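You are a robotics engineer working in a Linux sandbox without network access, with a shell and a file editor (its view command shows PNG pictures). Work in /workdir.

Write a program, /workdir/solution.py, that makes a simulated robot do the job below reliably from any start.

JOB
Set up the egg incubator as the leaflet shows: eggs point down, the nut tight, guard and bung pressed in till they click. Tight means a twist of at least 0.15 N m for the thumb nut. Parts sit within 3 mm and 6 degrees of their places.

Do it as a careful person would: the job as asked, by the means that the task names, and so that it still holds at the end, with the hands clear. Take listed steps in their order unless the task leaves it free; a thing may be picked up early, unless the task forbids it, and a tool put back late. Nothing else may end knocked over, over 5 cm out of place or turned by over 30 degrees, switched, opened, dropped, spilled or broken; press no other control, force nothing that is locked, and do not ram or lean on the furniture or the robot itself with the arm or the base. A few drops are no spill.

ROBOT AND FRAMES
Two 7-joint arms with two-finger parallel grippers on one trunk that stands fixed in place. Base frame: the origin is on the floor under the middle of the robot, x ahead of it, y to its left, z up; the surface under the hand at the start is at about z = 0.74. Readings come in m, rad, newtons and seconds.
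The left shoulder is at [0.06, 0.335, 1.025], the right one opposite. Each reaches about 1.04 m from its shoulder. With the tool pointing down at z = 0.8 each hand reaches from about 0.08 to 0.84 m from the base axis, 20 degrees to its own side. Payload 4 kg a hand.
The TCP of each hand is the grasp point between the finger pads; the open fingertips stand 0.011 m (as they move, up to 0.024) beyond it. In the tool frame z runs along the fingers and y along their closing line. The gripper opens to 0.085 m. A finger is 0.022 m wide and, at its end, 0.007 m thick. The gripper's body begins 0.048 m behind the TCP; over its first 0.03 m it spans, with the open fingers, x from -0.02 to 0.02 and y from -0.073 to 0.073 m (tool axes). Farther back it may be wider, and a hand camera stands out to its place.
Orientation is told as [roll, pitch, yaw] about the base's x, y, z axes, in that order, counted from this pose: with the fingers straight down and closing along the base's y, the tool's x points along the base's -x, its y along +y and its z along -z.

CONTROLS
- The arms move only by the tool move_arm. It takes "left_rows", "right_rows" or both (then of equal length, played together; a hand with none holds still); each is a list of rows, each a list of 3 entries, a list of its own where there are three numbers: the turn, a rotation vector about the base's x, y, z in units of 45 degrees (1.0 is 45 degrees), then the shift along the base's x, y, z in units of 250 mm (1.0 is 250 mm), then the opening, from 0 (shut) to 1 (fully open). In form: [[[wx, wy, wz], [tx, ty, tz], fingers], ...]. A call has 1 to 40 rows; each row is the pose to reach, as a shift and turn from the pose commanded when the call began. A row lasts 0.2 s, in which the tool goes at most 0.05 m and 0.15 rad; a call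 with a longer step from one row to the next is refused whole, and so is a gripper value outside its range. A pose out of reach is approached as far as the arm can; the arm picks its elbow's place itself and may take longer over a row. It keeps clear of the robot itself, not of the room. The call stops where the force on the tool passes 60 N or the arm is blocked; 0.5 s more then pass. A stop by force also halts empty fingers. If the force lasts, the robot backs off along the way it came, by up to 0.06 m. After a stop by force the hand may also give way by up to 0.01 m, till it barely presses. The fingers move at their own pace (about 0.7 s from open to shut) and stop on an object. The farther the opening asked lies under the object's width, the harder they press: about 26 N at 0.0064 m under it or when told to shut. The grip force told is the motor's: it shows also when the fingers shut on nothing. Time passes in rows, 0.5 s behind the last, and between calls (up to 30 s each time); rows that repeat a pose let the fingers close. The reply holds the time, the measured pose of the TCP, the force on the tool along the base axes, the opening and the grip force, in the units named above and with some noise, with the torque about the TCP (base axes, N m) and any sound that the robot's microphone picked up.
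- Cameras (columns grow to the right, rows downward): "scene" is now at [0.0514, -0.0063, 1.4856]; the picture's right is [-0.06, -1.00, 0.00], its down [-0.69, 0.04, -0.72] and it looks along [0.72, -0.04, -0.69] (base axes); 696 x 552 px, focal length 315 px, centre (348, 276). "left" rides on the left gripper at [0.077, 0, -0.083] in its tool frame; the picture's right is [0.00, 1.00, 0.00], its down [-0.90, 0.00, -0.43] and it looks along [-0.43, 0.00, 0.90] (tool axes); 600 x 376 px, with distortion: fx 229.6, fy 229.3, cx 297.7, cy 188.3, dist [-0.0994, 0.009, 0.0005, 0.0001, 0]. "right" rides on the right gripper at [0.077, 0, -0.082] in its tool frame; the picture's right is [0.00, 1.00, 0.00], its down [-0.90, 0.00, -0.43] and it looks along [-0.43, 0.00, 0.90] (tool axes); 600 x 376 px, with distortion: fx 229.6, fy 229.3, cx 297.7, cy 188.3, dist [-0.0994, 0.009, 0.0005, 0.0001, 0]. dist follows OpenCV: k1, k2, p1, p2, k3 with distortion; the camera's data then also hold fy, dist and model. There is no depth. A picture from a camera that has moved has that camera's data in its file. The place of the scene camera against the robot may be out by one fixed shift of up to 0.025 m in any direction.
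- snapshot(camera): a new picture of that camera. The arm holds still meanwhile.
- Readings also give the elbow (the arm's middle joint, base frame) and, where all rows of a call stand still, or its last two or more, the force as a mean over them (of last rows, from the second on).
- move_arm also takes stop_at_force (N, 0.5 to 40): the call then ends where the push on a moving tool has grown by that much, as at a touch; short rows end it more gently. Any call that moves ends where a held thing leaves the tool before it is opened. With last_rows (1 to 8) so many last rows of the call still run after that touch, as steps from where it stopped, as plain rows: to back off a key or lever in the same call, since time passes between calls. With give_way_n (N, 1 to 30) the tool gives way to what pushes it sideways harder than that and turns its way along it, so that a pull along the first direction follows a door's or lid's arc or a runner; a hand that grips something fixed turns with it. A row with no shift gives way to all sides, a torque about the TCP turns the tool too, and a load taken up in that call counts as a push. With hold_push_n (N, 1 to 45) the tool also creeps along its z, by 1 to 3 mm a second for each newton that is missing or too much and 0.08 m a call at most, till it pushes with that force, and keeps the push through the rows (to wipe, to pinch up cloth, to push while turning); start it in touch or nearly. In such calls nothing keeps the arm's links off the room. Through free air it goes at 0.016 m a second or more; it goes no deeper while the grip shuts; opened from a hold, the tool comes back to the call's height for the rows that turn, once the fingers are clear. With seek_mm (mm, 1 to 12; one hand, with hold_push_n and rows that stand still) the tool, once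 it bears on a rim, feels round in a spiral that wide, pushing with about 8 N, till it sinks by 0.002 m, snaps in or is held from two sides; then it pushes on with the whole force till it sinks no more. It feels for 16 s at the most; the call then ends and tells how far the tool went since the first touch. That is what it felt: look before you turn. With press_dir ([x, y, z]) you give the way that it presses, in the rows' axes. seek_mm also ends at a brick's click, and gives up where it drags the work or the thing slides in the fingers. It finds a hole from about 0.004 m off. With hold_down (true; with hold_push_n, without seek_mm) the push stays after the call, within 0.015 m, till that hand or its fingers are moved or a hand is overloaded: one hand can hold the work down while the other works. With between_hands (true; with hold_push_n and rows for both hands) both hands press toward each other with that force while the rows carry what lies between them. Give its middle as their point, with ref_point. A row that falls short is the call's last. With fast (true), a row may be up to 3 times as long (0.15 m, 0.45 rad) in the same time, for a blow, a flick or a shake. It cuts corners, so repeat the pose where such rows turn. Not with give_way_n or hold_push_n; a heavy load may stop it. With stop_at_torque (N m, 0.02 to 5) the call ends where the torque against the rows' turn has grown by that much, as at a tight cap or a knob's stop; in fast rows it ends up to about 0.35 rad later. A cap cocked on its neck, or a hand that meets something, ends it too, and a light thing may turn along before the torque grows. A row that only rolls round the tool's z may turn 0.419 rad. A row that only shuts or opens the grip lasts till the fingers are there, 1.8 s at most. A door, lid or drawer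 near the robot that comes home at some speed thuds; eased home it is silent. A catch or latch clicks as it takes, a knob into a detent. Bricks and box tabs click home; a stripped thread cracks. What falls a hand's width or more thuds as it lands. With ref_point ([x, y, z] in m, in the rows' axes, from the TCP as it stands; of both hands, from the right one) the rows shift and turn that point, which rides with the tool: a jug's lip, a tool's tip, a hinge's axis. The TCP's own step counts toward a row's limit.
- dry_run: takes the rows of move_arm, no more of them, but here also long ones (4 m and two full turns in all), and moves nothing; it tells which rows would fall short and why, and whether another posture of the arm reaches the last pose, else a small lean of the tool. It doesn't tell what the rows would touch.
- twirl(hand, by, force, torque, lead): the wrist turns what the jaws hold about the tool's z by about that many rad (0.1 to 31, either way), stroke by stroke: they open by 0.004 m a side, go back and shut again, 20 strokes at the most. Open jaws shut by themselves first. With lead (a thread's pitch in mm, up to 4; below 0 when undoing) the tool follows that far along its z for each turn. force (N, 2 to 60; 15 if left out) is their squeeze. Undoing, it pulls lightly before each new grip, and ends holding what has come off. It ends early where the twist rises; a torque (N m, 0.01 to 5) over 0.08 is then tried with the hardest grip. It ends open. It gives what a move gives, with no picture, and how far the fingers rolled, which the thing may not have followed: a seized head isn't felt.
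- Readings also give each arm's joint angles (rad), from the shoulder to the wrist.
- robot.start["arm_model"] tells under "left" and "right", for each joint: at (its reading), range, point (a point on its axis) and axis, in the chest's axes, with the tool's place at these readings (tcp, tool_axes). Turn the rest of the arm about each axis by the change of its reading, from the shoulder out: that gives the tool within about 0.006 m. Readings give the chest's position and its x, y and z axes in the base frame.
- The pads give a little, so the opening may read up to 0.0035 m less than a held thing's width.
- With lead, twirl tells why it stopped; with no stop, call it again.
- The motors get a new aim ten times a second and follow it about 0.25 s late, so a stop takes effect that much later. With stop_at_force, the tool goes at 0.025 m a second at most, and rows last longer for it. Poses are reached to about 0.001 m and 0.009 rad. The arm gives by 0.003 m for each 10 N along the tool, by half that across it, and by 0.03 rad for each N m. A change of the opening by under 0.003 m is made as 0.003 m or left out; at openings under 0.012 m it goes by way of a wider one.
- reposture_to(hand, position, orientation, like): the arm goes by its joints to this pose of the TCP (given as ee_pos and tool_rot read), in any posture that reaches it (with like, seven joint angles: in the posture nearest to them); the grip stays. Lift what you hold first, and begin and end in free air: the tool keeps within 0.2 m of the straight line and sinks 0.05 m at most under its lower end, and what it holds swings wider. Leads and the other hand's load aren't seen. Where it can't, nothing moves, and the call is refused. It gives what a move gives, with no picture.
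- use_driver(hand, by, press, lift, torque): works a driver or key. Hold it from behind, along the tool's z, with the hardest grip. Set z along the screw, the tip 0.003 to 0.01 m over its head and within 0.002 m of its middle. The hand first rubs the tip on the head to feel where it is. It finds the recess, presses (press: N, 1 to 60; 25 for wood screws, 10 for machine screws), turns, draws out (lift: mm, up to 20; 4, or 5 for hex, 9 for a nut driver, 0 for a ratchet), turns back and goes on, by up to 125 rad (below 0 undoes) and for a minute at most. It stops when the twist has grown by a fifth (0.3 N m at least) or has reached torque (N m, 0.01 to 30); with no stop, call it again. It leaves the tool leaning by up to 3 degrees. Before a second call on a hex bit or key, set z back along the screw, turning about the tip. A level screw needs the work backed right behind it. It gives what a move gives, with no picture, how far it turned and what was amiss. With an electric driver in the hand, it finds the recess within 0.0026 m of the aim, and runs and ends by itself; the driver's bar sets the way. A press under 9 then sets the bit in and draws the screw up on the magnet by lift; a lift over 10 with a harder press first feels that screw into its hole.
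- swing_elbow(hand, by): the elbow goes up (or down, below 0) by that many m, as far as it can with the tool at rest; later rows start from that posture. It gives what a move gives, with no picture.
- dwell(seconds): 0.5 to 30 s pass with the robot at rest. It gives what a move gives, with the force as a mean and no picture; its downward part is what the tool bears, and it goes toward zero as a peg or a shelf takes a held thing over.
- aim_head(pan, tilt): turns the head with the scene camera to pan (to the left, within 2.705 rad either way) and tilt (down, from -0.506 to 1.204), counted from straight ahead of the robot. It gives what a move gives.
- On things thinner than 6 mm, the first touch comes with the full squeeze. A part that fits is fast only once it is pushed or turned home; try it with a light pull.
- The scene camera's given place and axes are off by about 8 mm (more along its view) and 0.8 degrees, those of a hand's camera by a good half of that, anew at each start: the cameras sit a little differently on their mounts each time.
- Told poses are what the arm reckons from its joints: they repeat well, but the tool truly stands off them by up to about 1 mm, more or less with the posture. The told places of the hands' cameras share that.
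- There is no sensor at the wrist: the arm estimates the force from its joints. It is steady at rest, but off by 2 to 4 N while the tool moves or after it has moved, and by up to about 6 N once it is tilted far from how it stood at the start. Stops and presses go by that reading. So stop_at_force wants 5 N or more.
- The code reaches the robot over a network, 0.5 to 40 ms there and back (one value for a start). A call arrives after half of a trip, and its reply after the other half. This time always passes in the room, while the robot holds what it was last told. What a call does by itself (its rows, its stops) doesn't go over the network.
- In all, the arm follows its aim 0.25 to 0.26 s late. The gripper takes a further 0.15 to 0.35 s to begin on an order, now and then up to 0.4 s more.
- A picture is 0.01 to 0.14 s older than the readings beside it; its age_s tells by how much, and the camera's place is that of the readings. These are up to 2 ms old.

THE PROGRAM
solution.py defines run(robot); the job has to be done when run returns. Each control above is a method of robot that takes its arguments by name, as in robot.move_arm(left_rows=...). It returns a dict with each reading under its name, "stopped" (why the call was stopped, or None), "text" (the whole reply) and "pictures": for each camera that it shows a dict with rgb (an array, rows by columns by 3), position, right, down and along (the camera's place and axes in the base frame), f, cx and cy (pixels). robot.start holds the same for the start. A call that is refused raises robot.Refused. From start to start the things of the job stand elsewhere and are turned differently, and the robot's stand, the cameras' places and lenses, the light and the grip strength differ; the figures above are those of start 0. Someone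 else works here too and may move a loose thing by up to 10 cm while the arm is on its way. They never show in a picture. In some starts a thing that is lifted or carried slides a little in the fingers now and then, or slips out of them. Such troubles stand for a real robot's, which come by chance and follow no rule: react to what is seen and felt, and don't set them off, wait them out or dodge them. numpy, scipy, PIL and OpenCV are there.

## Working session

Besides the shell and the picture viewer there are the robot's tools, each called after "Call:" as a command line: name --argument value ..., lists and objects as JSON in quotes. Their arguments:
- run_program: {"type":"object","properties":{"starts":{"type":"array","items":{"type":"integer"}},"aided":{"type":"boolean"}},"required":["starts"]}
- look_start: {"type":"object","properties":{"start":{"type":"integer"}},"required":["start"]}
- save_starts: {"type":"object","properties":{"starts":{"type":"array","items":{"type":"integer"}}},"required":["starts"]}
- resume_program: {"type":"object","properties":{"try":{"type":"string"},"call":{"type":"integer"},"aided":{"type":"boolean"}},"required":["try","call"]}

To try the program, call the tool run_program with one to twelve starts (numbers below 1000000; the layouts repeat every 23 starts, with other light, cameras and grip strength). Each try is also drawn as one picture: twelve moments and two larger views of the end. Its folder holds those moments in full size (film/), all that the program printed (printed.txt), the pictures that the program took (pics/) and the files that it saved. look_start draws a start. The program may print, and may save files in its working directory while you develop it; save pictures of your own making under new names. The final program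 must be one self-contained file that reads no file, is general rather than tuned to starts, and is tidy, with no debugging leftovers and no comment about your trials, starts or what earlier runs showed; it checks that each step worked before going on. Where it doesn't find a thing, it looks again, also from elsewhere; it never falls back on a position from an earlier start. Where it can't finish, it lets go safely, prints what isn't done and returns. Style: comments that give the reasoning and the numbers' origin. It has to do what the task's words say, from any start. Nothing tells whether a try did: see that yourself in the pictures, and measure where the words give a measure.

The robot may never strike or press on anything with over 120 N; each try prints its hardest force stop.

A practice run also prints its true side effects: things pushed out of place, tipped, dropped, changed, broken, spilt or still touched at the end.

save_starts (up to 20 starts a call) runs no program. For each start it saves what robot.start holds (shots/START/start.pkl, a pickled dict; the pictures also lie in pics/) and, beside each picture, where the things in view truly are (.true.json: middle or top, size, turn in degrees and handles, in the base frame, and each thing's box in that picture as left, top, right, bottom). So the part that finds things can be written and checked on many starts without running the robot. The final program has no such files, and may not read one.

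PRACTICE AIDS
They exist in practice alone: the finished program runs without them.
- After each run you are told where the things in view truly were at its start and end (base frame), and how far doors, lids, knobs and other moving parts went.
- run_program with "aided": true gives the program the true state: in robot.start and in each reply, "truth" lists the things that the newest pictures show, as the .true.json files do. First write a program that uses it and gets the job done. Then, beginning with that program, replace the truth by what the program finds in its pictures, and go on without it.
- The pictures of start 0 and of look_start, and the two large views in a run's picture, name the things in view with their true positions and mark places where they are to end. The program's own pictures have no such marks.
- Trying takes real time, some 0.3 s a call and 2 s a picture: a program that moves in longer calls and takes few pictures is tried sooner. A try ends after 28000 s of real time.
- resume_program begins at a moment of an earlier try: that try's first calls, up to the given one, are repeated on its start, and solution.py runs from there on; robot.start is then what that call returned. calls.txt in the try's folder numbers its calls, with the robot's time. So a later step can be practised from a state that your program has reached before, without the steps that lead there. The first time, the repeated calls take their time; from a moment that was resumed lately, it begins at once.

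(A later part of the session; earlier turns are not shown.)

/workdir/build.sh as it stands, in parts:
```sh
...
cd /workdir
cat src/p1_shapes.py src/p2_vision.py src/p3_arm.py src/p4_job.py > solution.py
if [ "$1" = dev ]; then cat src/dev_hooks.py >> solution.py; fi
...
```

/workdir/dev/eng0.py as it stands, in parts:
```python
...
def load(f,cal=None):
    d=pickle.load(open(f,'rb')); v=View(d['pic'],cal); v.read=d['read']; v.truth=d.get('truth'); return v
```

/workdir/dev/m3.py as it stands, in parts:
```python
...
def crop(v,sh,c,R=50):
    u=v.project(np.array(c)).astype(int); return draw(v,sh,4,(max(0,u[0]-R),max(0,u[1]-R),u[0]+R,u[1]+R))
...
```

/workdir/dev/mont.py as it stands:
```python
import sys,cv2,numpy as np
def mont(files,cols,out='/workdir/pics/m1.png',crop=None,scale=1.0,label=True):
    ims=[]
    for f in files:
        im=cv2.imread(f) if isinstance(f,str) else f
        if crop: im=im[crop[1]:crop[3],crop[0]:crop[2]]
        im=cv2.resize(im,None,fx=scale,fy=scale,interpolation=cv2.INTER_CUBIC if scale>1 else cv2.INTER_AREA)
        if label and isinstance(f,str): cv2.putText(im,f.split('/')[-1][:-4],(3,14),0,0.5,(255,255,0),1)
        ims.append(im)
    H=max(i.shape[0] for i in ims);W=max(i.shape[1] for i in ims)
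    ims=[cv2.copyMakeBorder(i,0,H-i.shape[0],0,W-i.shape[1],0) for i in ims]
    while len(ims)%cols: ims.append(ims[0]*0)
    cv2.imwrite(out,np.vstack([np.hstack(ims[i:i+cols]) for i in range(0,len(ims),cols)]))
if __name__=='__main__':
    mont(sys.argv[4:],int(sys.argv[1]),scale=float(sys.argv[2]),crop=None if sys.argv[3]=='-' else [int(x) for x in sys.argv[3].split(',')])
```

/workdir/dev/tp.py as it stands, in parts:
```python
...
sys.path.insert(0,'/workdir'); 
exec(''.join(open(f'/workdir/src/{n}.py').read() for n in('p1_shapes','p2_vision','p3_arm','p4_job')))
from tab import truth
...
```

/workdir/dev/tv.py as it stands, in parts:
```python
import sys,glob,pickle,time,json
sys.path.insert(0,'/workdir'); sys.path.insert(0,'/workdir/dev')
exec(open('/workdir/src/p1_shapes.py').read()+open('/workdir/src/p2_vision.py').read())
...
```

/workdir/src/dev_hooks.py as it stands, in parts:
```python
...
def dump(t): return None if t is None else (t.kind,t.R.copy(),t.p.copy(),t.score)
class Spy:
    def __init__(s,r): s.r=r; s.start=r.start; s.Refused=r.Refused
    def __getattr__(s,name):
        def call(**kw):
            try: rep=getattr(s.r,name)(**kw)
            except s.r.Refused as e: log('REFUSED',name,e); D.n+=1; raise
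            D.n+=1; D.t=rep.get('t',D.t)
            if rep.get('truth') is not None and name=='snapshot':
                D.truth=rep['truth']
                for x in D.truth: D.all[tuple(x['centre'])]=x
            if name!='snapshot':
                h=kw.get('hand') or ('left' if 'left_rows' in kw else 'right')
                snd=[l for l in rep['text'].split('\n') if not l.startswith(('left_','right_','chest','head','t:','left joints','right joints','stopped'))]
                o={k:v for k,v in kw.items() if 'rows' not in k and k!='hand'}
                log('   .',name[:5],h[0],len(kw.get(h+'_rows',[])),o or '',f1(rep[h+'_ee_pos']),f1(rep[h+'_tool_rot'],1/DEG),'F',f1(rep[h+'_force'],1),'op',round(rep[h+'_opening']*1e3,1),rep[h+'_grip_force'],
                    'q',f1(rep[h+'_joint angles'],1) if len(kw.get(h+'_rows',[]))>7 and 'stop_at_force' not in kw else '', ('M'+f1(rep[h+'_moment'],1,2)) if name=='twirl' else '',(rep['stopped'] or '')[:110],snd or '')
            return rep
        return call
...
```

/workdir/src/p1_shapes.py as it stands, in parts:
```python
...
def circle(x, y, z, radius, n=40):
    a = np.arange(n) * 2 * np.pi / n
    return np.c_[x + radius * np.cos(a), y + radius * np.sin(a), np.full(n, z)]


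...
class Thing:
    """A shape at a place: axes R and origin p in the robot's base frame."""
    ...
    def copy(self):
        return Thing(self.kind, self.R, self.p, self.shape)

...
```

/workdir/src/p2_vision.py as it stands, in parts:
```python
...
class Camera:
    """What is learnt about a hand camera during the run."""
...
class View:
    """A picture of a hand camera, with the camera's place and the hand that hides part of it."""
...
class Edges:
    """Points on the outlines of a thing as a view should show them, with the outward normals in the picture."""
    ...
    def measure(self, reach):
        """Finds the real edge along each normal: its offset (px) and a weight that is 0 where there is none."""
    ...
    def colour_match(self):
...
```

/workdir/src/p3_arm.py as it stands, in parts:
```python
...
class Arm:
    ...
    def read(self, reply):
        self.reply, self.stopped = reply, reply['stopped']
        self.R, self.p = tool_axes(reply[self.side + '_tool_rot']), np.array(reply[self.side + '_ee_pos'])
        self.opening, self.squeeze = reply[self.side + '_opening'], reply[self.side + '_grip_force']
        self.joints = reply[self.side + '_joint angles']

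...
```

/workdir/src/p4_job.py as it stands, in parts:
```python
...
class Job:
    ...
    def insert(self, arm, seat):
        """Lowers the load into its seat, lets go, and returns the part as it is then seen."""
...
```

Call:
run_program --starts '[0,2,8,17]' --aided true

```text
start 0: the program ran to its end; ended at 425 s after 319 calls; force stops 0; side effects: none; picture: runs/009_start0/film.png
truly, at the start (base frame, m): incubator base middle [0.599, 0.043, 0.772], turned -93.0 degrees; water pot middle [0.422, -0.021, 0.758], turned 25.0 degrees; egg plate middle [0.542, -0.242, 0.757], turned -89.0 degrees; hatching egg middle [0.701, -0.398, 0.768], turned -89.0 degrees; hatching egg middle [0.821, -0.303, 0.768], turned 86.0 degrees; hatching egg middle [0.801, -0.389, 0.768], turned 161.0 degrees; hatching egg middle [0.74, -0.462, 0.768], turned -101.0 degrees; hatching egg middle [0.438, -0.183, 0.768], turned -172.0 degrees; hatching egg middle [0.571, -0.445, 0.768], turned 156.0 degrees; incubator cover middle [0.698, 0.398, 0.784], turned 168.0 degrees; thermometer middle [0.517, -0.535, 0.755], turned -11.0 degrees; pot guard middle [0.448, -0.101, 0.752], turned 0.0 degrees; thumb nut middle [0.74, -0.105, 0.751], turned -82.0 degrees; filler bung middle [0.666, 0.259, 0.75], turned -178.0 degrees; egg stand middle [0.71, -0.275, 0.755], turned -90.0 degrees; thermometer block middle [0.64, -0.425, 0.755], turned -90.0 degrees
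truly, at the end (base frame, m): incubator base middle [0.599, 0.043, 0.772], turned -93.0 degrees; water pot middle [0.604, 0.144, 0.78], turned 51.0 degrees; egg plate middle [0.542, -0.242, 0.757], turned -89.0 degrees; hatching egg middle [0.701, -0.398, 0.768], turned -89.0 degrees; hatching egg middle [0.821, -0.303, 0.768], turned 86.0 degrees; hatching egg middle [0.801, -0.389, 0.768], turned 161.0 degrees; hatching egg middle [0.74, -0.462, 0.768], turned -101.0 degrees; hatching egg middle [0.438, -0.183, 0.768], turned -172.0 degrees; hatching egg middle [0.571, -0.445, 0.768], turned 156.0 degrees; incubator cover middle [0.698, 0.398, 0.784], turned 168.0 degrees; thermometer middle [0.517, -0.535, 0.755], turned -11.0 degrees; pot guard middle [0.604, 0.144, 0.806], turned -76.0 degrees; thumb nut middle [0.74, -0.105, 0.751], turned -82.0 degrees; filler bung middle [0.666, 0.259, 0.75], turned -178.0 degrees; thermometer block middle [0.64, -0.425, 0.755], turned -90.0 degrees
Trying again: the pot is not where it was.
Trying again: the pot is not where it was.
Trying again: the pot is not where it was.
Trying again: the pot is not where it was.
Trying again: the pot is not where it was.
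Trying again: the pot is not where it was.
Trying again: the pot is not where it was.
Trying again: the pot is not where it was.
Trying again: the pot is not where it was.
Trying again: the pot is not where it was.
Stopped: the pot is not where it was at the guard

start 2: the program ran to its end; ended at 493 s after 351 calls; force stops 0; side effects: none; picture: runs/009_start2/film.png
truly, at the start (base frame, m): incubator base middle [0.499, -0.158, 0.772], turned -171.0 degrees; water pot middle [0.509, 0.068, 0.758], turned -112.0 degrees; egg plate middle [0.523, -0.35, 0.757], turned 177.0 degrees; hatching egg middle [0.72, -0.26, 0.768], turned -16.0 degrees; hatching egg middle [0.729, -0.575, 0.768], turned -152.0 degrees; hatching egg middle [0.747, -0.496, 0.768], turned -148.0 degrees; hatching egg middle [0.761, -0.149, 0.768], turned -37.0 degrees; hatching egg middle [0.681, -0.378, 0.78], turned -90.0 degrees; hatching egg middle [0.563, -0.538, 0.768], turned 126.0 degrees; incubator cover middle [0.787, 0.241, 0.784], turned -173.0 degrees; thermometer middle [0.844, -0.388, 0.755], turned 95.0 degrees; pot guard middle [0.693, 0.0, 0.752], turned -1.0 degrees; thumb nut middle [0.549, 0.138, 0.751], turned 21.0 degrees; filler bung middle [0.728, 0.062, 0.75], turned 171.0 degrees; egg stand middle [0.713, -0.378, 0.755], turned -90.0 degrees; thermometer block middle [0.64, -0.525, 0.755], turned -90.0 degrees
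truly, at the end (base frame, m): incubator base middle [0.499, -0.158, 0.772], turned -171.0 degrees; water pot middle [0.598, -0.141, 0.78], turned -48.0 degrees; egg plate middle [0.523, -0.35, 0.757], turned 177.0 degrees; hatching egg middle [0.72, -0.26, 0.768], turned -16.0 degrees; hatching egg middle [0.729, -0.575, 0.768], turned -152.0 degrees; hatching egg middle [0.747, -0.496, 0.768], turned -148.0 degrees; hatching egg middle [0.761, -0.149, 0.768], turned -37.0 degrees; hatching egg middle [0.681, -0.378, 0.78], turned -90.0 degrees; hatching egg middle [0.563, -0.538, 0.768], turned 126.0 degrees; incubator cover middle [0.787, 0.241, 0.784], turned -173.0 degrees; thermometer middle [0.844, -0.388, 0.755], turned 95.0 degrees; pot guard middle [0.598, -0.141, 0.806], turned -38.0 degrees; thumb nut middle [0.549, 0.138, 0.751], turned 21.0 degrees; filler bung middle [0.728, 0.062, 0.75], turned 171.0 degrees; thermometer block middle [0.64, -0.525, 0.755], turned -90.0 degrees
Trying again: the pot is not where it was.
Trying again: the pot is not where it was.
Trying again: the pot is not where it was.
Trying again: the pot is not where it was.
Trying again: the pot is not where it was.
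Trying again: the pot is not where it was.
Trying again: the pot is not where it was.
Trying again: the pot is not where it was.
Trying again: the pot is not where it was.
Trying again: the pot is not where it was.
Stopped: the pot is not where it was at the guard

start 8: the program ran to its end; ended at 70 s after 35 calls; force stops 0; side effects: none; picture: runs/009_start8/film.png
truly, at the start (base frame, m): incubator base middle [0.478, -0.119, 0.772], turned -178.0 degrees; water pot middle [0.705, -0.029, 0.758], turned 35.0 degrees; egg plate middle [0.397, -0.396, 0.757], turned 132.0 degrees; hatching egg middle [0.711, -0.638, 0.76], turned 152.0 degrees; hatching egg middle [0.718, -0.133, 0.768], turned -50.0 degrees; hatching egg middle [0.645, -0.645, 0.768], turned 152.0 degrees; hatching egg middle [0.765, -0.568, 0.759], turned -147.0 degrees; hatching egg middle [0.676, -0.261, 0.768], turned 64.0 degrees; hatching egg middle [0.826, -0.48, 0.768], turned -70.0 degrees; incubator cover middle [0.655, 0.259, 0.784], turned -35.0 degrees; thermometer middle [0.601, -0.283, 0.755], turned 35.0 degrees; pot guard middle [0.742, 0.043, 0.752], turned 90.0 degrees; thumb nut middle [0.575, 0.029, 0.751], turned -116.0 degrees; filler bung middle [0.783, -0.267, 0.75], turned 39.0 degrees; egg stand middle [0.71, -0.425, 0.755], turned -90.0 degrees; thermometer block middle [0.64, -0.575, 0.755], turned -90.0 degrees
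truly, at the end (base frame, m): incubator base middle [0.478, -0.119, 0.772], turned -178.0 degrees; water pot middle [0.705, -0.029, 0.758], turned 35.0 degrees; egg plate middle [0.397, -0.396, 0.757], turned 132.0 degrees; hatching egg middle [0.711, -0.638, 0.76], turned 152.0 degrees; hatching egg middle [0.718, -0.133, 0.768], turned -50.0 degrees; hatching egg middle [0.645, -0.645, 0.768], turned 152.0 degrees; hatching egg middle [0.765, -0.568, 0.759], turned -147.0 degrees; hatching egg middle [0.676, -0.261, 0.768], turned 64.0 degrees; hatching egg middle [0.826, -0.48, 0.768], turned -70.0 degrees; incubator cover middle [0.655, 0.259, 0.784], turned -35.0 degrees; thermometer middle [0.601, -0.283, 0.755], turned 35.0 degrees; pot guard middle [0.742, 0.043, 0.752], turned 90.0 degrees; thumb nut middle [0.575, 0.029, 0.751], turned -116.0 degrees; filler bung middle [0.783, -0.267, 0.75], turned 39.0 degrees; thermometer block middle [0.64, -0.575, 0.755], turned -90.0 degrees
Stopped: neither hand can take the pot where it is at the pot

start 17: the program ran to its end; ended at 620 s after 447 calls; force stops 0; side effects: none; picture: runs/009_start17/film.png
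truly, at the start (base frame, m): incubator base middle [0.639, 0.009, 0.772], turned 113.0 degrees; water pot middle [0.507, 0.26, 0.758], turned -18.0 degrees; egg plate middle [0.447, -0.276, 0.757], turned -71.0 degrees; hatching egg middle [0.742, -0.398, 0.768], turned -14.0 degrees; hatching egg middle [0.799, -0.314, 0.768], turned -78.0 degrees; hatching egg middle [0.628, -0.507, 0.768], turned -119.0 degrees; hatching egg middle [0.441, -0.061, 0.768], turned 148.0 degrees; hatching egg middle [0.543, -0.441, 0.768], turned -30.0 degrees; hatching egg middle [0.735, -0.465, 0.768], turned 86.0 degrees; incubator cover middle [0.57, 0.443, 0.784], turned -21.0 degrees; thermometer middle [0.6, -0.364, 0.769], turned -98.0 degrees; pot guard middle [0.336, 0.02, 0.752], turned -148.0 degrees; thumb nut middle [0.637, 0.209, 0.751], turned 68.0 degrees; filler bung middle [0.807, 0.236, 0.75], turned 98.0 degrees; thermometer block middle [0.599, -0.365, 0.755], turned -98.0 degrees; egg stand middle [0.71, -0.275, 0.755], turned -90.0 degrees
truly, at the end (base frame, m): incubator base middle [0.639, 0.009, 0.772], turned 113.0 degrees; water pot middle [0.679, -0.083, 0.78], turned -148.0 degrees; egg plate middle [0.447, -0.276, 0.757], turned -71.0 degrees; hatching egg middle [0.742, -0.398, 0.768], turned -14.0 degrees; hatching egg middle [0.799, -0.314, 0.768], turned -78.0 degrees; hatching egg middle [0.628, -0.507, 0.768], turned -119.0 degrees; hatching egg middle [0.441, -0.061, 0.768], turned 148.0 degrees; hatching egg middle [0.543, -0.441, 0.768], turned -30.0 degrees; hatching egg middle [0.735, -0.465, 0.768], turned 86.0 degrees; incubator cover middle [0.57, 0.443, 0.784], turned -21.0 degrees; thermometer middle [0.6, -0.364, 0.769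], turned -98.0 degrees; pot guard middle [0.679, -0.082, 0.806], turned -51.0 degrees; thumb nut middle [0.637, 0.209, 0.751], turned 68.0 degrees; filler bung middle [0.807, 0.236, 0.75], turned 98.0 degrees; thermometer block middle [0.599, -0.365, 0.755], turned -98.0 degrees
Trying again: the pot is not where it was.
Trying again: the pot is not where it was.
Trying again: the pot is not where it was.
Trying again: the pot is not where it was.
Trying again: the pot is not where it was.
Trying again: the pot is not where it was.
Trying again: the pot is not where it was.
Trying again: the pot is not where it was.
Trying again: the pot is not where it was.
Trying again: the pot is not where it was.
Stopped: the pot is not where it was at the guard
```

```bash
cd /workdir && grep -v '    \. ' runs/009_start0/log.txt | grep -v look | head -60 | cut -c1-200; sed -n '/STEP 1 /,/STEP 2/p' runs/009_start0/log.txt | grep '    \. ' | cut -c1-220; echo; grep -v '    \. ' runs/009_start8/log.txt | grep -v look | head -30 | cut -c1-200
```

```text
   0    0.0 STEP 0 finding the parts cpu 0 real 0
  17   23.1 calib right base:0.90(601.1,43.3,740.0) t0.0 err(2.1,0.3,0.0) T0 dy0.0 (1.1,-1.3,-11.8,-0.9,-6.2,3.5)
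  32   45.0 calib left base:0.87(599.7,42.6,740.0) t0.0 err(0.7,-0.4,0.0) T0 dy0.3 (-3.3,0.4,1.0,-7.9,1.7,-1.7)
  32   45.0    thing base:0.87(599.7,42.6,740.0) t0.0 err(0.7,-0.4,0.0) T0 dy0.3
  32   45.0    thing leaflet:0.00(852.0,32.0,740.0) t24.0 err(-96.0,-6.0,-133.0) T0
  32   45.0    thing plate:0.76(543.3,-241.3,740.0) t0.0 err(1.3,0.7,0.0) T0 dy-0.2
  32   45.0    thing cover:0.76(698.5,397.3,740.0) t0.0 err(0.5,-0.7,0.0) T0 dy-0.2
  32   45.0    thing stand:0.74(711.0,-275.4,740.0) t0.0 err(1.0,-0.4,0.0) T0 dy179.9
  32   45.0    thing pot:0.75(422.4,-21.9,740.0) t0.0 err(0.4,-0.9,0.0) T0
  32   45.0    thing guard:0.84(448.8,-101.9,740.0) t0.0 err(0.8,-0.9,0.5) T0
  32   45.0    thing nut:0.72(740.7,-104.9,740.0) t0.0 err(0.7,0.1,0.0) T0
  32   45.0    thing bung:0.62(666.2,257.2,740.0) t0.0 err(0.2,-1.8,0.0) T0
  32   45.0    thing egg:0.87(572.0,-445.3,740.0) t0.0 err(1.0,-0.3,-0.3) T0
  32   45.0    thing egg:0.86(439.1,-182.9,740.0) t0.0 err(1.1,0.1,-0.3) T0
  32   45.0    thing egg:0.83(803.5,-389.6,740.0) t0.0 err(2.5,-0.6,-0.3) T0
  32   45.0    thing egg:0.82(702.4,-398.7,740.0) t0.0 err(1.4,-0.7,-0.3) T0
  32   45.0    thing egg:0.78(741.1,-462.8,740.0) t0.0 err(1.1,-0.8,-0.3) T0
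  32   45.0    thing egg:0.75(823.4,-303.8,740.0) t0.0 err(2.4,-0.8,-0.3) T0
  32   45.0    thing block:0.89(641.5,-425.4,740.0) t0.0 err(1.5,-0.4,0.0) T0
  32   45.0    thing thermometer:0.77(522.2,-512.8,755.0) t90.0 err(0.8,-0.9,0.0) T90
  32   45.0 STEP 1 the pot cpu 13 real 62
  32   45.0 PLAN pot (422.4,-21.9,740.0) left cost 1.2 pitch 0 w 46 room 12 Seat (604.4,142.5,762.0) t0 0.3s
  35   60.9 refit [35] pot:0.90(422.3,-22.2,740.0) t0.0 err(0.3,-1.2,0.0) T0 moved (-0.0,-0.3,0.0)
  38   64.8 refit [38] pot:0.83(422.5,-22.1,740.0) t0.0 err(0.5,-1.1,0.0) T0 moved (0.1,0.0,0.0)
  38   64.8 refit [35, 38] pot:0.87(422.4,-22.2,740.1) t0.0 err(0.4,-1.2,0.1) T0 moved (0.0,-0.0,0.1)
  44   72.2 load pot:0.83(605.5,144.1,830.8) t1.5 err(0.5,0.7,-1.2) T0 slid (-1.3,-0.5,1.0) (-0.2,-1.6,-0.0)
  44   72.2 refit [44] base:0.84(599.6,42.3,739.7) t0.0 err(0.6,-0.7,-0.3) T0 dy0.3 moved (-0.1,-0.4,-0.3)
  46   73.6 load pot:0.82(604.0,142.3,777.1) t0.5 err(1.0,1.2,-0.9) T1 slid (-0.6,0.1,0.1) (0.0,-0.4,-0.0)
  46   73.6 refit [44, 46] base:0.76(599.6,42.4,739.8) t0.0 err(0.6,-0.6,-0.2) T0 dy0.3 moved (-0.0,0.1,0.2)
  53   81.2 refit [51, 53] base:0.70(599.7,42.4,739.6) t0.0 err(0.7,-0.6,-0.4) T0 dy0.3 moved (0.1,-0.0,-0.2)
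  53   81.2 inspect pot:0.84(604.5,142.8,761.6) t1.4 err(0.4,0.3,-0.4) T0 off seat (0.0,0.1,-0.0) dyaw 0.0
  53   81.2 STEP 2 the guard cpu 14 real 93
  53   81.2 PLAN guard (448.8,-101.9,740.0) left cost 1.4 pitch 0 w 14 room 12 Seat (604.3,142.0,791.6) t1 0.1s
  55   83.7 refit [55] guard:0.89(448.4,-101.8,740.0) t0.0 err(0.4,-0.8,0.5) T0 moved (-0.4,0.1,0.0)
  58   87.5 refit [58] guard:0.82(448.3,-101.9,740.0) t0.0 err(0.3,-0.9,0.5) T0 moved (-0.1,-0.0,0.0)
  58   87.5 refit [55, 58] guard:0.87(448.3,-101.9,740.1) t0.0 err(0.3,-0.9,0.6) T0 moved (-0.1,-0.1,0.1)
  63   98.2 load guard:0.80(604.3,141.4,861.7) t1.2 err(0.4,0.7,0.1) T1 slid (0.3,-0.1,0.0) (-0.1,-2.4,0.0)
  63   98.2 refit [63] pot:0.85(603.9,143.2,761.8) t1.4 err(-0.2,0.8,-0.2) T0 moved (-0.5,0.4,0.2)
  65   99.6 load guard:0.81(602.9,142.7,805.3) t1.3 err(-0.2,0.4,-0.2) T4 slid (-0.0,0.0,-0.0) (0.0,-0.0,-0.0)
  65   99.6 refit [63, 65] pot:0.75(604.0,143.6,761.8) t1.4 err(-0.0,1.1,-0.2) T0 moved (0.1,0.3,0.0)
  74  108.6 refit [72, 74] LOST pot:0.75(604.0,143.6,761.8) t1.4 err(-0.0,1.1,-0.2) T0 rate 0.04 moved 
  74  108.6 PRINT Trying again: the pot is not where it was.
  81  123.5 refit [81, 79] plate:0.79(543.6,-241.1,740.0) t0.0 err(1.6,0.9,0.0) T0 dy-0.1 moved (0.3,0.2,0.0)
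  81  123.5 refit [79, 81] egg:0.91(439.4,-182.9,740.0) t0.0 err(1.4,0.1,-0.3) T0 moved (0.3,0.0,0.0)
  81  123.5 refit [79, 81] base:0.81(601.4,43.2,739.6) t0.0 err(2.4,0.2,-0.4) T0 dy-0.0 moved (1.6,0.8,0.0)
  81  123.5    thing base:0.81(601.4,43.2,739.6) t0.0 err(2.4,0.2,-0.4) T0 dy-0.0
  81  123.5    thing leaflet:0.00(852.0,32.0,740.0) t24.0 err(-96.0,-6.0,-133.0) T0
  81  123.5    thing plate:0.79(543.6,-241.1,740.0) t0.0 err(1.6,0.9,0.0) T0 dy-0.1
  81  123.5    thing cover:0.00(698.5,397.3,740.0) t0.0 err(0.5,-0.7,0.0) T0 dy-0.2
  81  123.5    thing stand:0.67(711.0,-275.4,740.0) t0.0 err(1.0,-0.4,0.0) T0 dy179.9
  81  123.5    thing nut:0.00(740.7,-104.9,740.0) t0.0 err(0.7,0.1,0.0) T0
  81  123.5    thing bung:0.60(666.2,257.2,740.0) t0.0 err(0.2,-1.8,0.0) T0
  81  123.5    thing egg:0.83(572.0,-445.3,740.0) t0.0 err(1.0,-0.3,-0.3) T0
  81  123.5    thing egg:0.91(439.4,-182.9,740.0) t0.0 err(1.4,0.1,-0.3) T0
  81  123.5    thing egg:0.00(803.5,-389.6,740.0) t0.0 err(2.5,-0.6,-0.3) T0
  81  123.5    thing egg:0.74(702.4,-398.7,740.0) t0.0 err(1.4,-0.7,-0.3) T0
  81  123.5    thing egg:0.00(741.1,-462.8,740.0) t0.0 err(1.1,-0.8,-0.3) T0
  81  123.5    thing egg:0.00(823.4,-303.8,740.0) t0.0 err(2.4,-0.8,-0.3) T0
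  81  123.5    thing block:0.88(641.5,-425.4,740.0) t0.0 err(1.5,-0.4,0.0) T0
  81  123.5    thing thermometer:0.64(522.2,-512.8,755.0) t90.0 err(0.8,-0.9,0.0) T90
  33   60.2    . move_ l 20  (422.5,-21.3,850.5) (-0.1,-0.4,44.9) F (-1.4,1.0,0.0) op 58.4 0.0 q (0.6,0.7,-0.3,1.6,0.3,0.9,1.4)   
  34   60.9    . move_ l 1  (422.5,-22.4,850.4) (0.3,0.0,45.0) F (-1.5,0.5,-0.2) op 58.4 0.0 q    
  36   62.1    . move_ l 3  (421.9,-22.1,829.2) (-0.3,0.1,45.0) F (-1.1,0.8,1.9) op 58.4 0.0 q    
  37   64.8    . move_ l 11 {'stop_at_force': 10} (422.8,-21.8,779.7) (-0.3,0.1,45.0) F (-0.6,1.0,0.8) op 58.4 0.0 q    
  39   65.8    . move_ l 2  (422.8,-22.1,780.7) (0.4,0.0,45.0) F (0.0,1.1,0.5) op 58.4 0.1 q    
  40   66.7    . move_ l 2  (422.1,-22.0,780.6) (0.0,-0.3,45.0) F (0.3,0.6,-0.2) op 58.4 0.1 q    
  41   68.0    . move_ l 1  (421.9,-22.3,780.7) (-0.2,-0.1,45.0) F (-0.2,0.4,0.3) op 45.2 20.2 q    
  42   69.7    . move_ l 6  (422.0,-22.2,850.7) (-0.2,-0.1,45.0) F (-0.9,1.1,0.1) op 45.2 20.7 q    
  43   72.2    . move_ l 9  (604.5,142.3,872.5) (0.0,0.1,72.2) F (-1.3,0.7,0.2) op 45.2 20.1 q (0.2,0.8,-0.2,1.3,0.2,1.1,1.4)   
  45   73.6    . move_ l 4  (603.0,140.7,818.9) (-0.3,1.4,72.5) F (-1.0,2.3,1.5) op 45.2 19.6 q    
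  47   74.7    . move_ l 2  (603.4,141.3,816.1) (-0.4,1.9,72.5) F (-1.0,1.9,1.4) op 45.2 20.0 q    
  48   75.6    . move_ l 2  (603.4,141.0,815.2) (-0.4,1.9,72.0) F (-0.2,1.8,1.6) op 45.2 19.3 q    
  49   77.9    . move_ l 9 {'stop_at_force': 7} (603.9,141.9,802.5) (-0.4,1.7,72.0) F (-1.0,4.5,4.4) op 45.2 20.0 q    
  50   79.5    . move_ l 1  (603.9,141.9,802.5) (-0.4,1.8,72.0) F (-0.7,2.0,0.4) op 53.2 0.1 q    
  52   81.2    . move_ l 6  (603.3,141.0,871.4) (-0.5,1.7,72.5) F (0.1,0.9,0.4) op 53.2 0.1 q    

   0    0.0 STEP 0 finding the parts cpu 0 real 0
  19   31.1 calib right base:0.91(477.3,-119.6,740.0) t0.0 err(-0.7,-0.6,0.0) T0 dy0.4 (-0.6,1.6,2.5,-2.7,6.8,7.6)
  34   54.1 calib left base:0.90(477.6,-118.8,740.0) t0.0 err(-0.4,0.2,0.0) T0 dy0.5 (-0.6,0.6,1.6,0.3,0.3,-6.9)
  34   54.1    thing base:0.90(477.6,-118.8,740.0) t0.0 err(-0.4,0.2,0.0) T0 dy0.5
  34   54.1    thing leaflet:0.00(828.0,-175.0,740.0) t24.0 err(-99.0,3.0,-133.0) T0
  34   54.1    thing plate:0.75(396.3,-396.6,740.0) t0.0 err(-0.7,-0.6,0.0) T0 dy-0.2
  34   54.1    thing cover:0.76(654.0,259.0,740.0) t0.0 err(-1.0,-0.0,0.0) T0 dy0.3
  34   54.1    thing stand:0.71(709.0,-425.4,740.0) t0.0 err(-1.0,-0.4,0.0) T0 dy179.9
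  34   54.1    thing pot:0.85(705.8,-28.6,776.0) t180.0 err(0.8,0.4,0.0) T0
  34   54.1    thing guard:0.77(741.3,42.9,740.0) t0.0 err(-0.7,-0.1,0.5) T0
  34   54.1    thing nut:0.62(574.3,28.4,740.0) t0.0 err(-0.7,-0.6,0.0) T0
  34   54.1    thing bung:0.87(781.7,-267.4,740.0) t0.0 err(-1.3,-0.4,0.0) T0
  34   54.1    thing egg:0.89(644.3,-646.3,740.0) t0.0 err(-0.7,-1.3,-0.3) T0
  34   54.1    thing egg:0.82(727.4,-618.4,755.0) t79.0 err(-1.3,-1.1,0.3) T79
  34   54.1    thing egg:0.80(766.2,-540.6,755.0) t79.0 err(-0.3,0.3,1.3) T79
  34   54.1    thing egg:0.76(826.3,-480.6,740.0) t0.0 err(0.3,-0.6,-0.3) T0
  34   54.1    thing egg:0.61(718.2,-133.4,740.0) t0.0 err(0.2,-0.4,-0.3) T0
  34   54.1    thing egg:0.56(676.5,-260.2,740.0) t0.0 err(0.5,0.8,-0.3) T0
  34   54.1    thing block:0.93(639.3,-575.8,740.0) t0.0 err(-0.7,-0.8,0.0) T0
  34   54.1    thing thermometer:0.77(587.0,-264.7,755.0) t90.0 err(-0.7,-1.1,0.0) T90
  34   54.1 STEP 1 the pot cpu 13 real 63
  34   54.1 PRINT Stopped: neither hand can take the pot where it is at the pot
```

```bash
cd /workdir && for s in 0 2 17; do echo == $s; sed -n '/STEP 1 /,/PRINT/p' runs/009_start$s/log.txt | grep -E 'load|inspect|stop_at_force.: 7|PLAN' | cut -c1-200; done; sed -n '/STEP 2 /,/PRINT/p' runs/009_start17/log.txt | grep '    \. ' | cut -c1-190;  grep 'thing ' runs/009_start17/log.txt | head -18 | cut -c13-100 | tail -10; grep 'thing ' runs/009_start2/log.txt | head -17 | cut -c13-100 | tail -9
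```

```text
== 0
  32   45.0 PLAN pot (422.4,-21.9,740.0) left cost 1.2 pitch 0 w 46 room 12 Seat (604.4,142.5,762.0) t0 0.3s
  44   72.2 load pot:0.83(605.5,144.1,830.8) t1.5 err(0.5,0.7,-1.2) T0 slid (-1.3,-0.5,1.0) (-0.2,-1.6,-0.0)
  46   73.6 load pot:0.82(604.0,142.3,777.1) t0.5 err(1.0,1.2,-0.9) T1 slid (-0.6,0.1,0.1) (0.0,-0.4,-0.0)
  49   77.9    . move_ l 9 {'stop_at_force': 7} (603.9,141.9,802.5) (-0.4,1.7,72.0) F (-1.0,4.5,4.4) op 45.2 20.0 q    
  53   81.2 inspect pot:0.84(604.5,142.8,761.6) t1.4 err(0.4,0.3,-0.4) T0 off seat (0.0,0.1,-0.0) dyaw 0.0
  53   81.2 PLAN guard (448.8,-101.9,740.0) left cost 1.4 pitch 0 w 14 room 12 Seat (604.3,142.0,791.6) t1 0.1s
  63   98.2 load guard:0.80(604.3,141.4,861.7) t1.2 err(0.4,0.7,0.1) T1 slid (0.3,-0.1,0.0) (-0.1,-2.4,0.0)
  65   99.6 load guard:0.81(602.9,142.7,805.3) t1.3 err(-0.2,0.4,-0.2) T4 slid (-0.0,0.0,-0.0) (0.0,-0.0,-0.0)
  70  105.3    . move_ l 7 {'stop_at_force': 7} (603.8,139.7,832.3) (0.0,3.7,-108.0) F (-2.8,3.6,6.9) op 15.6 20.1 q    
== 2
  32   46.1 PLAN pot (508.3,67.3,740.0) right cost 1.4 pitch 0 w 46 room 12 Seat (597.0,-142.2,762.0) t0 0.3s
  47   84.0 load pot:0.79(596.4,-143.4,831.9) t0.8 err(0.7,-1.5,0.9) T1 slid (-0.5,0.7,-0.1) (0.3,-0.4,-0.0)
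  49   85.6 load pot:0.81(597.9,-143.9,777.2) t0.2 err(0.8,-2.0,1.2) T1 slid (0.0,0.1,-0.0) (0.2,-0.1,-0.0)
  54   91.9    . move_ r 9 {'stop_at_force': 7} (599.6,-143.4,803.7) (0.2,0.5,174.3) F (-0.7,-0.1,0.2) op 44.5 15.4 q   stopped in row 9 (right hand): the force on the tool changed by as much as was a
  58   94.8 inspect pot:0.75(599.1,-144.0,763.0) t0.3 err(1.2,-2.1,1.0) T0 off seat (-0.2,-0.5,0.8) dyaw 0.0
  58   94.8 PLAN guard (693.1,-1.9,740.0) right cost 1.3 pitch 7 w 14 room 12 Seat (599.3,-144.1,793.0) t0 0.2s
  71  109.7 load guard:0.67(600.8,-145.6,866.3) t0.2 err(1.8,-2.6,2.8) T0 slid (2.6,0.8,-1.9) (-0.3,0.0,0.0)
  73  111.2 load guard:0.63(598.9,-144.3,806.4) t0.6 err(1.0,-2.3,1.9) T0 slid (-0.6,0.3,0.2) (-0.2,-0.4,0.0)
  78  117.2    . move_ r 7 {'stop_at_force': 7} (595.8,-142.7,831.0) (-0.8,7.5,174.1) F (-0.2,0.4,5.2) op 16.0 19.9 q    
== 17
  40   68.2 PLAN pot (507.3,259.4,740.0) left cost 1.9 pitch 15 w 46 room 12 Seat (678.3,-83.3,762.0) t0 0.2s
  55   94.1 load pot:0.81(677.5,-82.6,830.6) t2.0 err(-1.2,0.9,-1.4) T0 slid (-1.0,0.2,1.0) (0.1,-1.7,-0.0)
  57   95.6 load pot:0.79(677.9,-82.6,778.4) t1.2 err(-0.9,1.1,-1.6) T2 slid (-0.5,0.3,-0.0) (0.1,-1.3,-0.0)
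  62  101.8    . move_ l 9 {'stop_at_force': 7} (675.5,-79.4,807.0) (0.1,18.1,128.2) F (1.0,1.0,0.3) op 46.1 21.4 q   stopped in row 8 (left hand): the force on the tool changed by as much as was aske
  63  103.1    . move_ l 5 {'stop_at_force': 7} (675.5,-79.5,807.0) (0.2,18.1,127.9) F (0.5,1.3,-0.5) op 46.1 21.7 q   stopped in row 4 (left hand): the force on the tool changed by as much as was ask
  65  104.2 load pot:0.79(678.0,-83.3,772.8) t1.7 err(-1.6,1.3,-2.2) T3 slid (-0.7,0.1,0.6) (0.1,-1.5,0.0)
  70  110.2    . move_ l 9 {'stop_at_force': 7} (676.0,-79.4,807.5) (0.8,19.5,128.1) F (-0.8,1.2,2.0) op 46.1 21.4 q   stopped in row 7 (left hand): the force on the tool changed by as much as was ask
  71  111.6    . move_ l 5 {'stop_at_force': 7} (675.9,-79.7,807.6) (0.4,19.5,128.2) F (-0.2,0.6,2.4) op 46.1 21.2 q   stopped in row 4 (left hand): the force on the tool changed by as much as was ask
  77  118.6    . move_ l 9 {'stop_at_force': 7} (677.4,-79.6,808.5) (0.2,20.0,127.9) F (0.5,0.6,-0.5) op 46.1 21.5 q   stopped in row 8 (left hand): the force on the tool changed by as much as was ask
  78  120.2    . move_ l 6 {'stop_at_force': 7} (676.6,-80.0,808.5) (0.8,19.4,128.3) F (-1.2,1.3,-0.9) op 46.1 20.9 q   stopped in row 5 (left hand): the force on the tool changed by as much as was as
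  84  127.0    . move_ l 9 {'stop_at_force': 7} (676.4,-78.8,807.9) (0.3,19.4,128.1) F (0.4,0.1,-0.8) op 46.1 20.6 q   stopped in row 7 (left hand): the force on the tool changed by as much as was ask
  85  128.3    . move_ l 5 {'stop_at_force': 7} (676.4,-78.8,807.8) (0.3,19.4,128.1) F (-0.8,-0.3,-0.7) op 46.1 21.3 q   stopped in row 4 (left hand): the force on the tool changed by as much as was a
  91  135.6    . move_ l 9 {'stop_at_force': 7} (675.1,-78.6,806.5) (0.5,19.9,128.1) F (-1.3,-0.9,-1.5) op 46.1 21.0 q   stopped in row 9 (left hand): the force on the tool changed by as much as was a
  92  137.0    . move_ l 5 {'stop_at_force': 7} (675.0,-78.6,806.4) (0.5,20.0,128.1) F (-1.0,-0.7,-1.3) op 46.1 21.1 q   stopped in row 4 (left hand): the force on the tool changed by as much as was a
  98  144.0    . move_ l 9 {'stop_at_force': 7} (675.2,-79.2,806.8) (0.2,19.5,128.5) F (-0.4,1.3,1.3) op 46.1 20.3 q   stopped in row 8 (left hand): the force on the tool changed by as much as was ask
  99  145.3    . move_ l 5 {'stop_at_force': 7} (675.4,-79.4,807.1) (0.5,19.5,128.1) F (-0.2,0.2,2.3) op 46.1 21.6 q   stopped in row 4 (left hand): the force on the tool changed by as much as was ask
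 102  149.4    . move_ l 9 {'stop_at_force': 7} (676.2,-79.9,807.8) (0.5,19.5,128.2) F (-0.8,-0.8,1.0) op 46.1 21.7 q   stopped in row 7 (left hand): the force on the tool changed by as much as was as
 103  150.7    . move_ l 5 {'stop_at_force': 7} (676.1,-80.1,808.0) (0.5,19.5,128.1) F (-0.8,-0.7,0.9) op 46.1 21.6 q   stopped in row 4 (left hand): the force on the tool changed by as much as was as
 109  157.6    . move_ l 9 {'stop_at_force': 7} (676.5,-80.0,808.1) (0.6,19.5,128.2) F (0.0,-2.3,0.4) op 46.1 21.3 q   stopped in row 7 (left hand): the force on the tool changed by as much as was ask
 110  158.7    . move_ l 5 {'stop_at_force': 7} (676.8,-80.1,808.3) (0.6,19.4,128.2) F (-1.7,-1.5,0.7) op 46.1 21.2 q   stopped in row 3 (left hand): the force on the tool changed by as much as was as
 113  162.7    . move_ l 9 {'stop_at_force': 7} (677.4,-79.8,808.7) (0.5,19.7,128.1) F (-0.7,-0.5,0.2) op 46.1 20.8 q   stopped in row 7 (left hand): the force on the tool changed by as much as was as
 114  164.2    . move_ l 6 {'stop_at_force': 7} (677.5,-80.1,808.7) (0.5,19.7,128.1) F (0.2,-1.0,0.3) op 46.1 21.7 q   stopped in row 5 (left hand): the force on the tool changed by as much as was ask
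 120  171.1    . move_ l 9 {'stop_at_force': 7} (677.1,-79.0,808.4) (0.3,19.6,128.3) F (-1.2,-0.5,-0.4) op 46.1 21.2 q   stopped in row 7 (left hand): the force on the tool changed by as much as was a
 121  172.5    . move_ l 6 {'stop_at_force': 7} (677.1,-79.1,808.3) (0.8,19.3,128.5) F (-1.1,-1.1,-0.1) op 46.1 20.9 q   stopped in row 4 (left hand): the force on the tool changed by as much as was a
 127  179.4    . move_ l 9 {'stop_at_force': 7} (676.2,-78.9,807.7) (0.4,19.5,128.4) F (-0.6,-0.8,1.4) op 46.1 21.1 q   stopped in row 7 (left hand): the force on the tool changed by as much as was as
 128  180.8    . move_ l 5 {'stop_at_force': 7} (675.9,-78.0,807.2) (0.9,19.4,127.9) F (0.5,-1.5,2.2) op 46.1 21.4 q   stopped in row 4 (left hand): the force on the tool changed by as much as was ask
 131  185.2    . move_ l 9 {'stop_at_force': 7} (674.8,-78.0,806.2) (0.4,19.8,128.2) F (-0.8,-1.7,-1.6) op 46.1 21.0 q   stopped in row 9 (left hand): the force on the tool changed by as much as was a
 132  186.4    . move_ l 4 {'stop_at_force': 7} (674.9,-78.0,806.1) (0.4,19.7,128.2) F (-0.8,-1.7,-1.5) op 46.1 20.8 q   stopped in row 4 (left hand): the force on the tool changed by as much as was a
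 138  193.6    . move_ l 9 {'stop_at_force': 7} (674.9,-78.4,805.8) (0.4,19.3,128.2) F (-1.9,-1.8,0.3) op 46.1 20.9 q   stopped in row 8 (left hand): the force on the tool changed by as much as was as
 142  196.5 inspect pot:0.87(677.6,-83.3,761.8) t0.9 err(-0.1,-0.4,-0.2) T0 off seat (-0.4,0.1,0.1) dyaw -0.0
 142  196.5 PLAN guard (335.5,19.0,740.0) right cost 2.0 pitch 7 w 14 room 12 Seat (678.0,-83.5,791.8) t1 0.1s
 153  219.7 load guard:0.53(680.2,-85.4,863.6) t1.0 err(1.4,-0.6,2.1) T1 slid (3.2,-0.4,-1.2) (0.2,-0.4,-0.0)
 155  221.3 load guard:0.47(679.1,-82.9,805.6) t0.8 err(1.3,-1.0,2.1) T1 slid (-0.4,0.7,0.0) (-0.1,0.4,0.0)
 160  227.3    . move_ r 7 {'stop_at_force': 7} (676.6,-79.7,831.5) (0.3,6.7,142.8) F (-0.1,-0.3,1.3) op 16.0 32.6 q   stopped in row 7 (right hand): the force on the tool changed by as much as was as
 143  201.4    . move_ l 19  (299.9,519.7,1030.0) (-0.1,0.2,59.9) F (0.0,0.0,-1.1) op 52.8 0.1 q (-1.9,0.5,-1.7,1.9,0.5,1.4,2.1)   
 144  205.3    . move_ r 15  (337.5,18.3,848.0) (0.0,7.4,-30.0) F (-0.3,-0.9,-0.5) op 25.9 0.2 q (0.3,0.8,-0.9,1.8,0.6,0.9,1.3)   
 146  206.6    . move_ r 3  (338.3,16.9,827.5) (0.0,7.4,-30.0) F (0.7,0.0,0.8) op 25.9 0.1 q    
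 147  209.3    . move_ r 11 {'stop_at_force': 10} (338.4,17.7,778.1) (0.0,7.4,-30.0) F (-0.1,0.7,0.5) op 25.9 0.0 q    
 149  210.8    . move_ r 1  (338.4,17.8,778.4) (0.0,7.4,-30.0) F (-0.1,0.8,0.5) op 16.0 32.7 q    
 150  212.5    . move_ r 6  (338.5,17.7,848.5) (-0.1,7.8,-30.0) F (-0.1,-0.5,-1.2) op 16.0 32.7 q    
 151  217.4    . move_ r 20  (572.3,-50.9,889.6) (0.3,6.7,-159.1) F (-0.3,0.5,-0.9) op 16.0 32.6 q (0.4,0.7,-0.2,1.4,0.2,1.0,-0.3)   
 152  219.7    . move_ r 9  (675.8,-82.6,899.5) (0.1,6.8,142.8) F (-0.5,-0.7,-1.4) op 16.0 32.0 q (0.5,0.9,0.1,0.8,0.0,1.3,-1.1)   
 154  221.3    . move_ r 4  (675.5,-79.8,841.6) (0.2,6.6,143.3) F (0.2,0.1,-0.8) op 16.0 32.2 q    
 156  222.5    . move_ r 2  (675.7,-80.9,838.5) (0.2,6.7,143.3) F (-0.7,0.2,-0.6) op 16.0 32.2 q    
 157  223.4    . move_ r 2  (675.8,-79.6,837.1) (0.3,6.7,142.8) F (-0.2,0.2,-0.3) op 16.0 31.7 q    
 158  224.4    . move_ r 2  (675.9,-80.6,838.2) (0.6,6.2,143.3) F (-0.5,0.4,-0.4) op 16.0 32.4 q    
 159  225.3    . move_ r 2  (675.6,-80.0,838.0) (0.3,6.6,143.3) F (-0.5,0.3,-1.0) op 16.0 32.6 q    
 160  227.3    . move_ r 7 {'stop_at_force': 7} (676.6,-79.7,831.5) (0.3,6.7,142.8) F (-0.1,-0.3,1.3) op 16.0 32.6 q   stopped in row 7 (right hand): the force on the tool changed by as much
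 161  228.5    . move_ r 1  (676.5,-79.7,831.3) (0.3,6.7,142.8) F (0.0,-0.1,0.4) op 20.3 0.0 q    
 163  230.2    . move_ r 6  (676.4,-80.1,901.2) (0.3,6.7,142.8) F (1.3,0.2,-1.1) op 20.3 0.0 q    
   thing bung:0.87(807.6,234.8,740.0) t0.0 err(0.6,-1.2,0.0) T0
   thing egg:0.86(543.4,-442.1,740.0) t0.0 err(0.4,-1.1,-0.3) T0
   thing egg:0.83(628.4,-508.1,740.0) t0.0 err(0.4,-1.1,-0.3) T0
   thing egg:0.80(735.6,-466.0,740.0) t0.0 err(0.6,-1.0,-0.3) T0
   thing egg:0.73(440.9,-61.4,740.0) t0.0 err(-0.1,-0.4,-0.3) T0
   thing block:0.65(599.8,-365.7,740.0) t0.0 err(0.8,-0.7,0.0) T0
   thing egg:0.88(742.7,-398.6,740.0) t0.0 err(0.7,-0.6,-0.3) T0
   thing egg:0.79(799.4,-314.8,740.0) t0.0 err(0.4,-0.8,-0.3) T0
   thing thermometer:0.55(1007.9,617.6,755.0) t90.0 err(385.0,987.2,-14.0) T2
   thing base:0.86(640.2,8.5,739.8) t0.0 err(1.2,-0.5,-0.2) T0 dy0.0
   thing bung:0.83(728.0,60.8,740.0) t0.0 err(0.0,-1.2,0.0) T0
   thing egg:0.89(562.3,-540.1,740.0) t0.0 err(-0.7,-2.1,-0.3) T0
   thing egg:0.84(746.6,-497.9,740.0) t0.0 err(-0.4,-1.9,-0.3) T0
   thing egg:0.79(728.4,-577.8,740.0) t0.0 err(-0.6,-2.8,-0.3) T0
   thing egg:0.77(680.6,-380.8,752.0) t0.0 err(-0.4,-2.8,-0.3) T0
   thing egg:0.64(762.0,-149.0,740.0) t0.0 err(1.0,-0.0,-0.3) T0
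   thing egg:0.55(719.9,-262.2,740.0) t0.0 err(-0.1,-2.2,-0.3) T0
   thing block:0.91(639.1,-527.0,740.0) t0.0 err(-0.9,-2.0,0.0) T0
   thing thermometer:0.81(821.7,-391.5,755.0) t90.0 err(1.1,-1.7,0.0) T90
```

```bash
cd /workdir && ls runs/009_start17/pics | head -5 && cat > dev/dv.py <<'EOF'
import sys,glob,pickle,time,json,os
sys.path.insert(0,'/workdir'); sys.path.insert(0,'/workdir/dev')
exec(''.join(open(f'/workdir/src/{n}.py').read() for n in('p1_shapes','p2_vision','p3_arm','p4_job')))
from mont import mont
_h=open('/workdir/src/dev_hooks.py').read(); exec(_h[_h.index('_NAME='):_h.index('class Spy')])
def und(t):
    if t is None: return None
    x=Thing(*t[:3]); x.score=t[3]; return x
class Run:
    def __init__(s,name):
        s.d=glob.glob(f'/workdir/runs/{name}')[0]; d=pickle.load(open(s.d+'/dev.pkl','rb')); s.meta={m['n']:m for m in d['views']}; s.states=d['states']; s.cams={}; s.c={}
        s.files=sorted(glob.glob(s.d+'/pics/*.png'),key=lambda f:int(os.path.basename(f).split('_')[0]))
        s.files=[f for f in s.files if not os.path.basename(f).startswith('000')]
        s.file=dict(zip(sorted(s.meta),s.files[-len(s.meta):]))
    def __call__(s,n):
        if n in s.c: return s.c[n]
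        m=s.meta[n]; f=s.file[n]; pic=json.load(open(f[:-3]+'json')); pic['rgb']=cv2.imread(f)[:,:,::-1].copy()
        if m['side'] not in s.cams: s.cams[m['side']]=Camera(); s.cams[m['side']].__dict__.update(m['cam'])
        v=View(pic,s.cams[m['side']],m['R'],m['p'],m['opening'],und(m['held'])); v.things=[und(t) for t in m['things']]; v.truth=m['truth']; v.n=n; v.tR,v.tp=m['R'],m['p']; s.c[n]=v
        return v
def overlay(v,things=None,sc=2,crop=None):
    things=(v.things+([v.held] if v.held else [])) if things is None else things
    im=cv2.resize(v.rgb[:,:,::-1],None,fx=sc,fy=sc,interpolation=cv2.INTER_CUBIC)
    for t in things:
        if not t.shape.outlines: continue
        e=Edges(v,t,things)
        if not len(e.uv): continue
        o,w=e.measure(2); g=w*np.exp(-.5*(o/.9)**2)*e.colour_match()
        for p,k in zip((e.uv+.5)*sc-.5,g): cv2.circle(im,(int(p[0]*16),int(p[1]*16)),12 if sc<3 else 18,(0,255,0) if k>.5 else (255,0,255),-1,cv2.LINE_AA,4)
    if crop: im=im[int(crop[1]*sc):int(crop[3]*sc),int(crop[0]*sc):int(crop[2]*sc)]
    im=np.ascontiguousarray(im); cv2.putText(im,str(v.n),(3,14),0,0.5,(255,255,0),1)
    return im
if __name__=='__main__':
    # dv.py run cols scale crop n...
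    r=Run(sys.argv[1]); crop=None if sys.argv[4]=='-' else [int(x) for x in sys.argv[4].split(',')]
    mont([overlay(r(int(n.rstrip('r'))),[] if n.endswith('r') else None,float(sys.argv[3]),crop) for n in sys.argv[5:]],int(sys.argv[2]))
EOF
python3 dev/dv.py 009_start17 4 3 235,140,365,290 145 148 153 155 57 65 140 142
```

```text
000_left.json
000_left.png
000_right.json
000_right.png
000_scene.json
```

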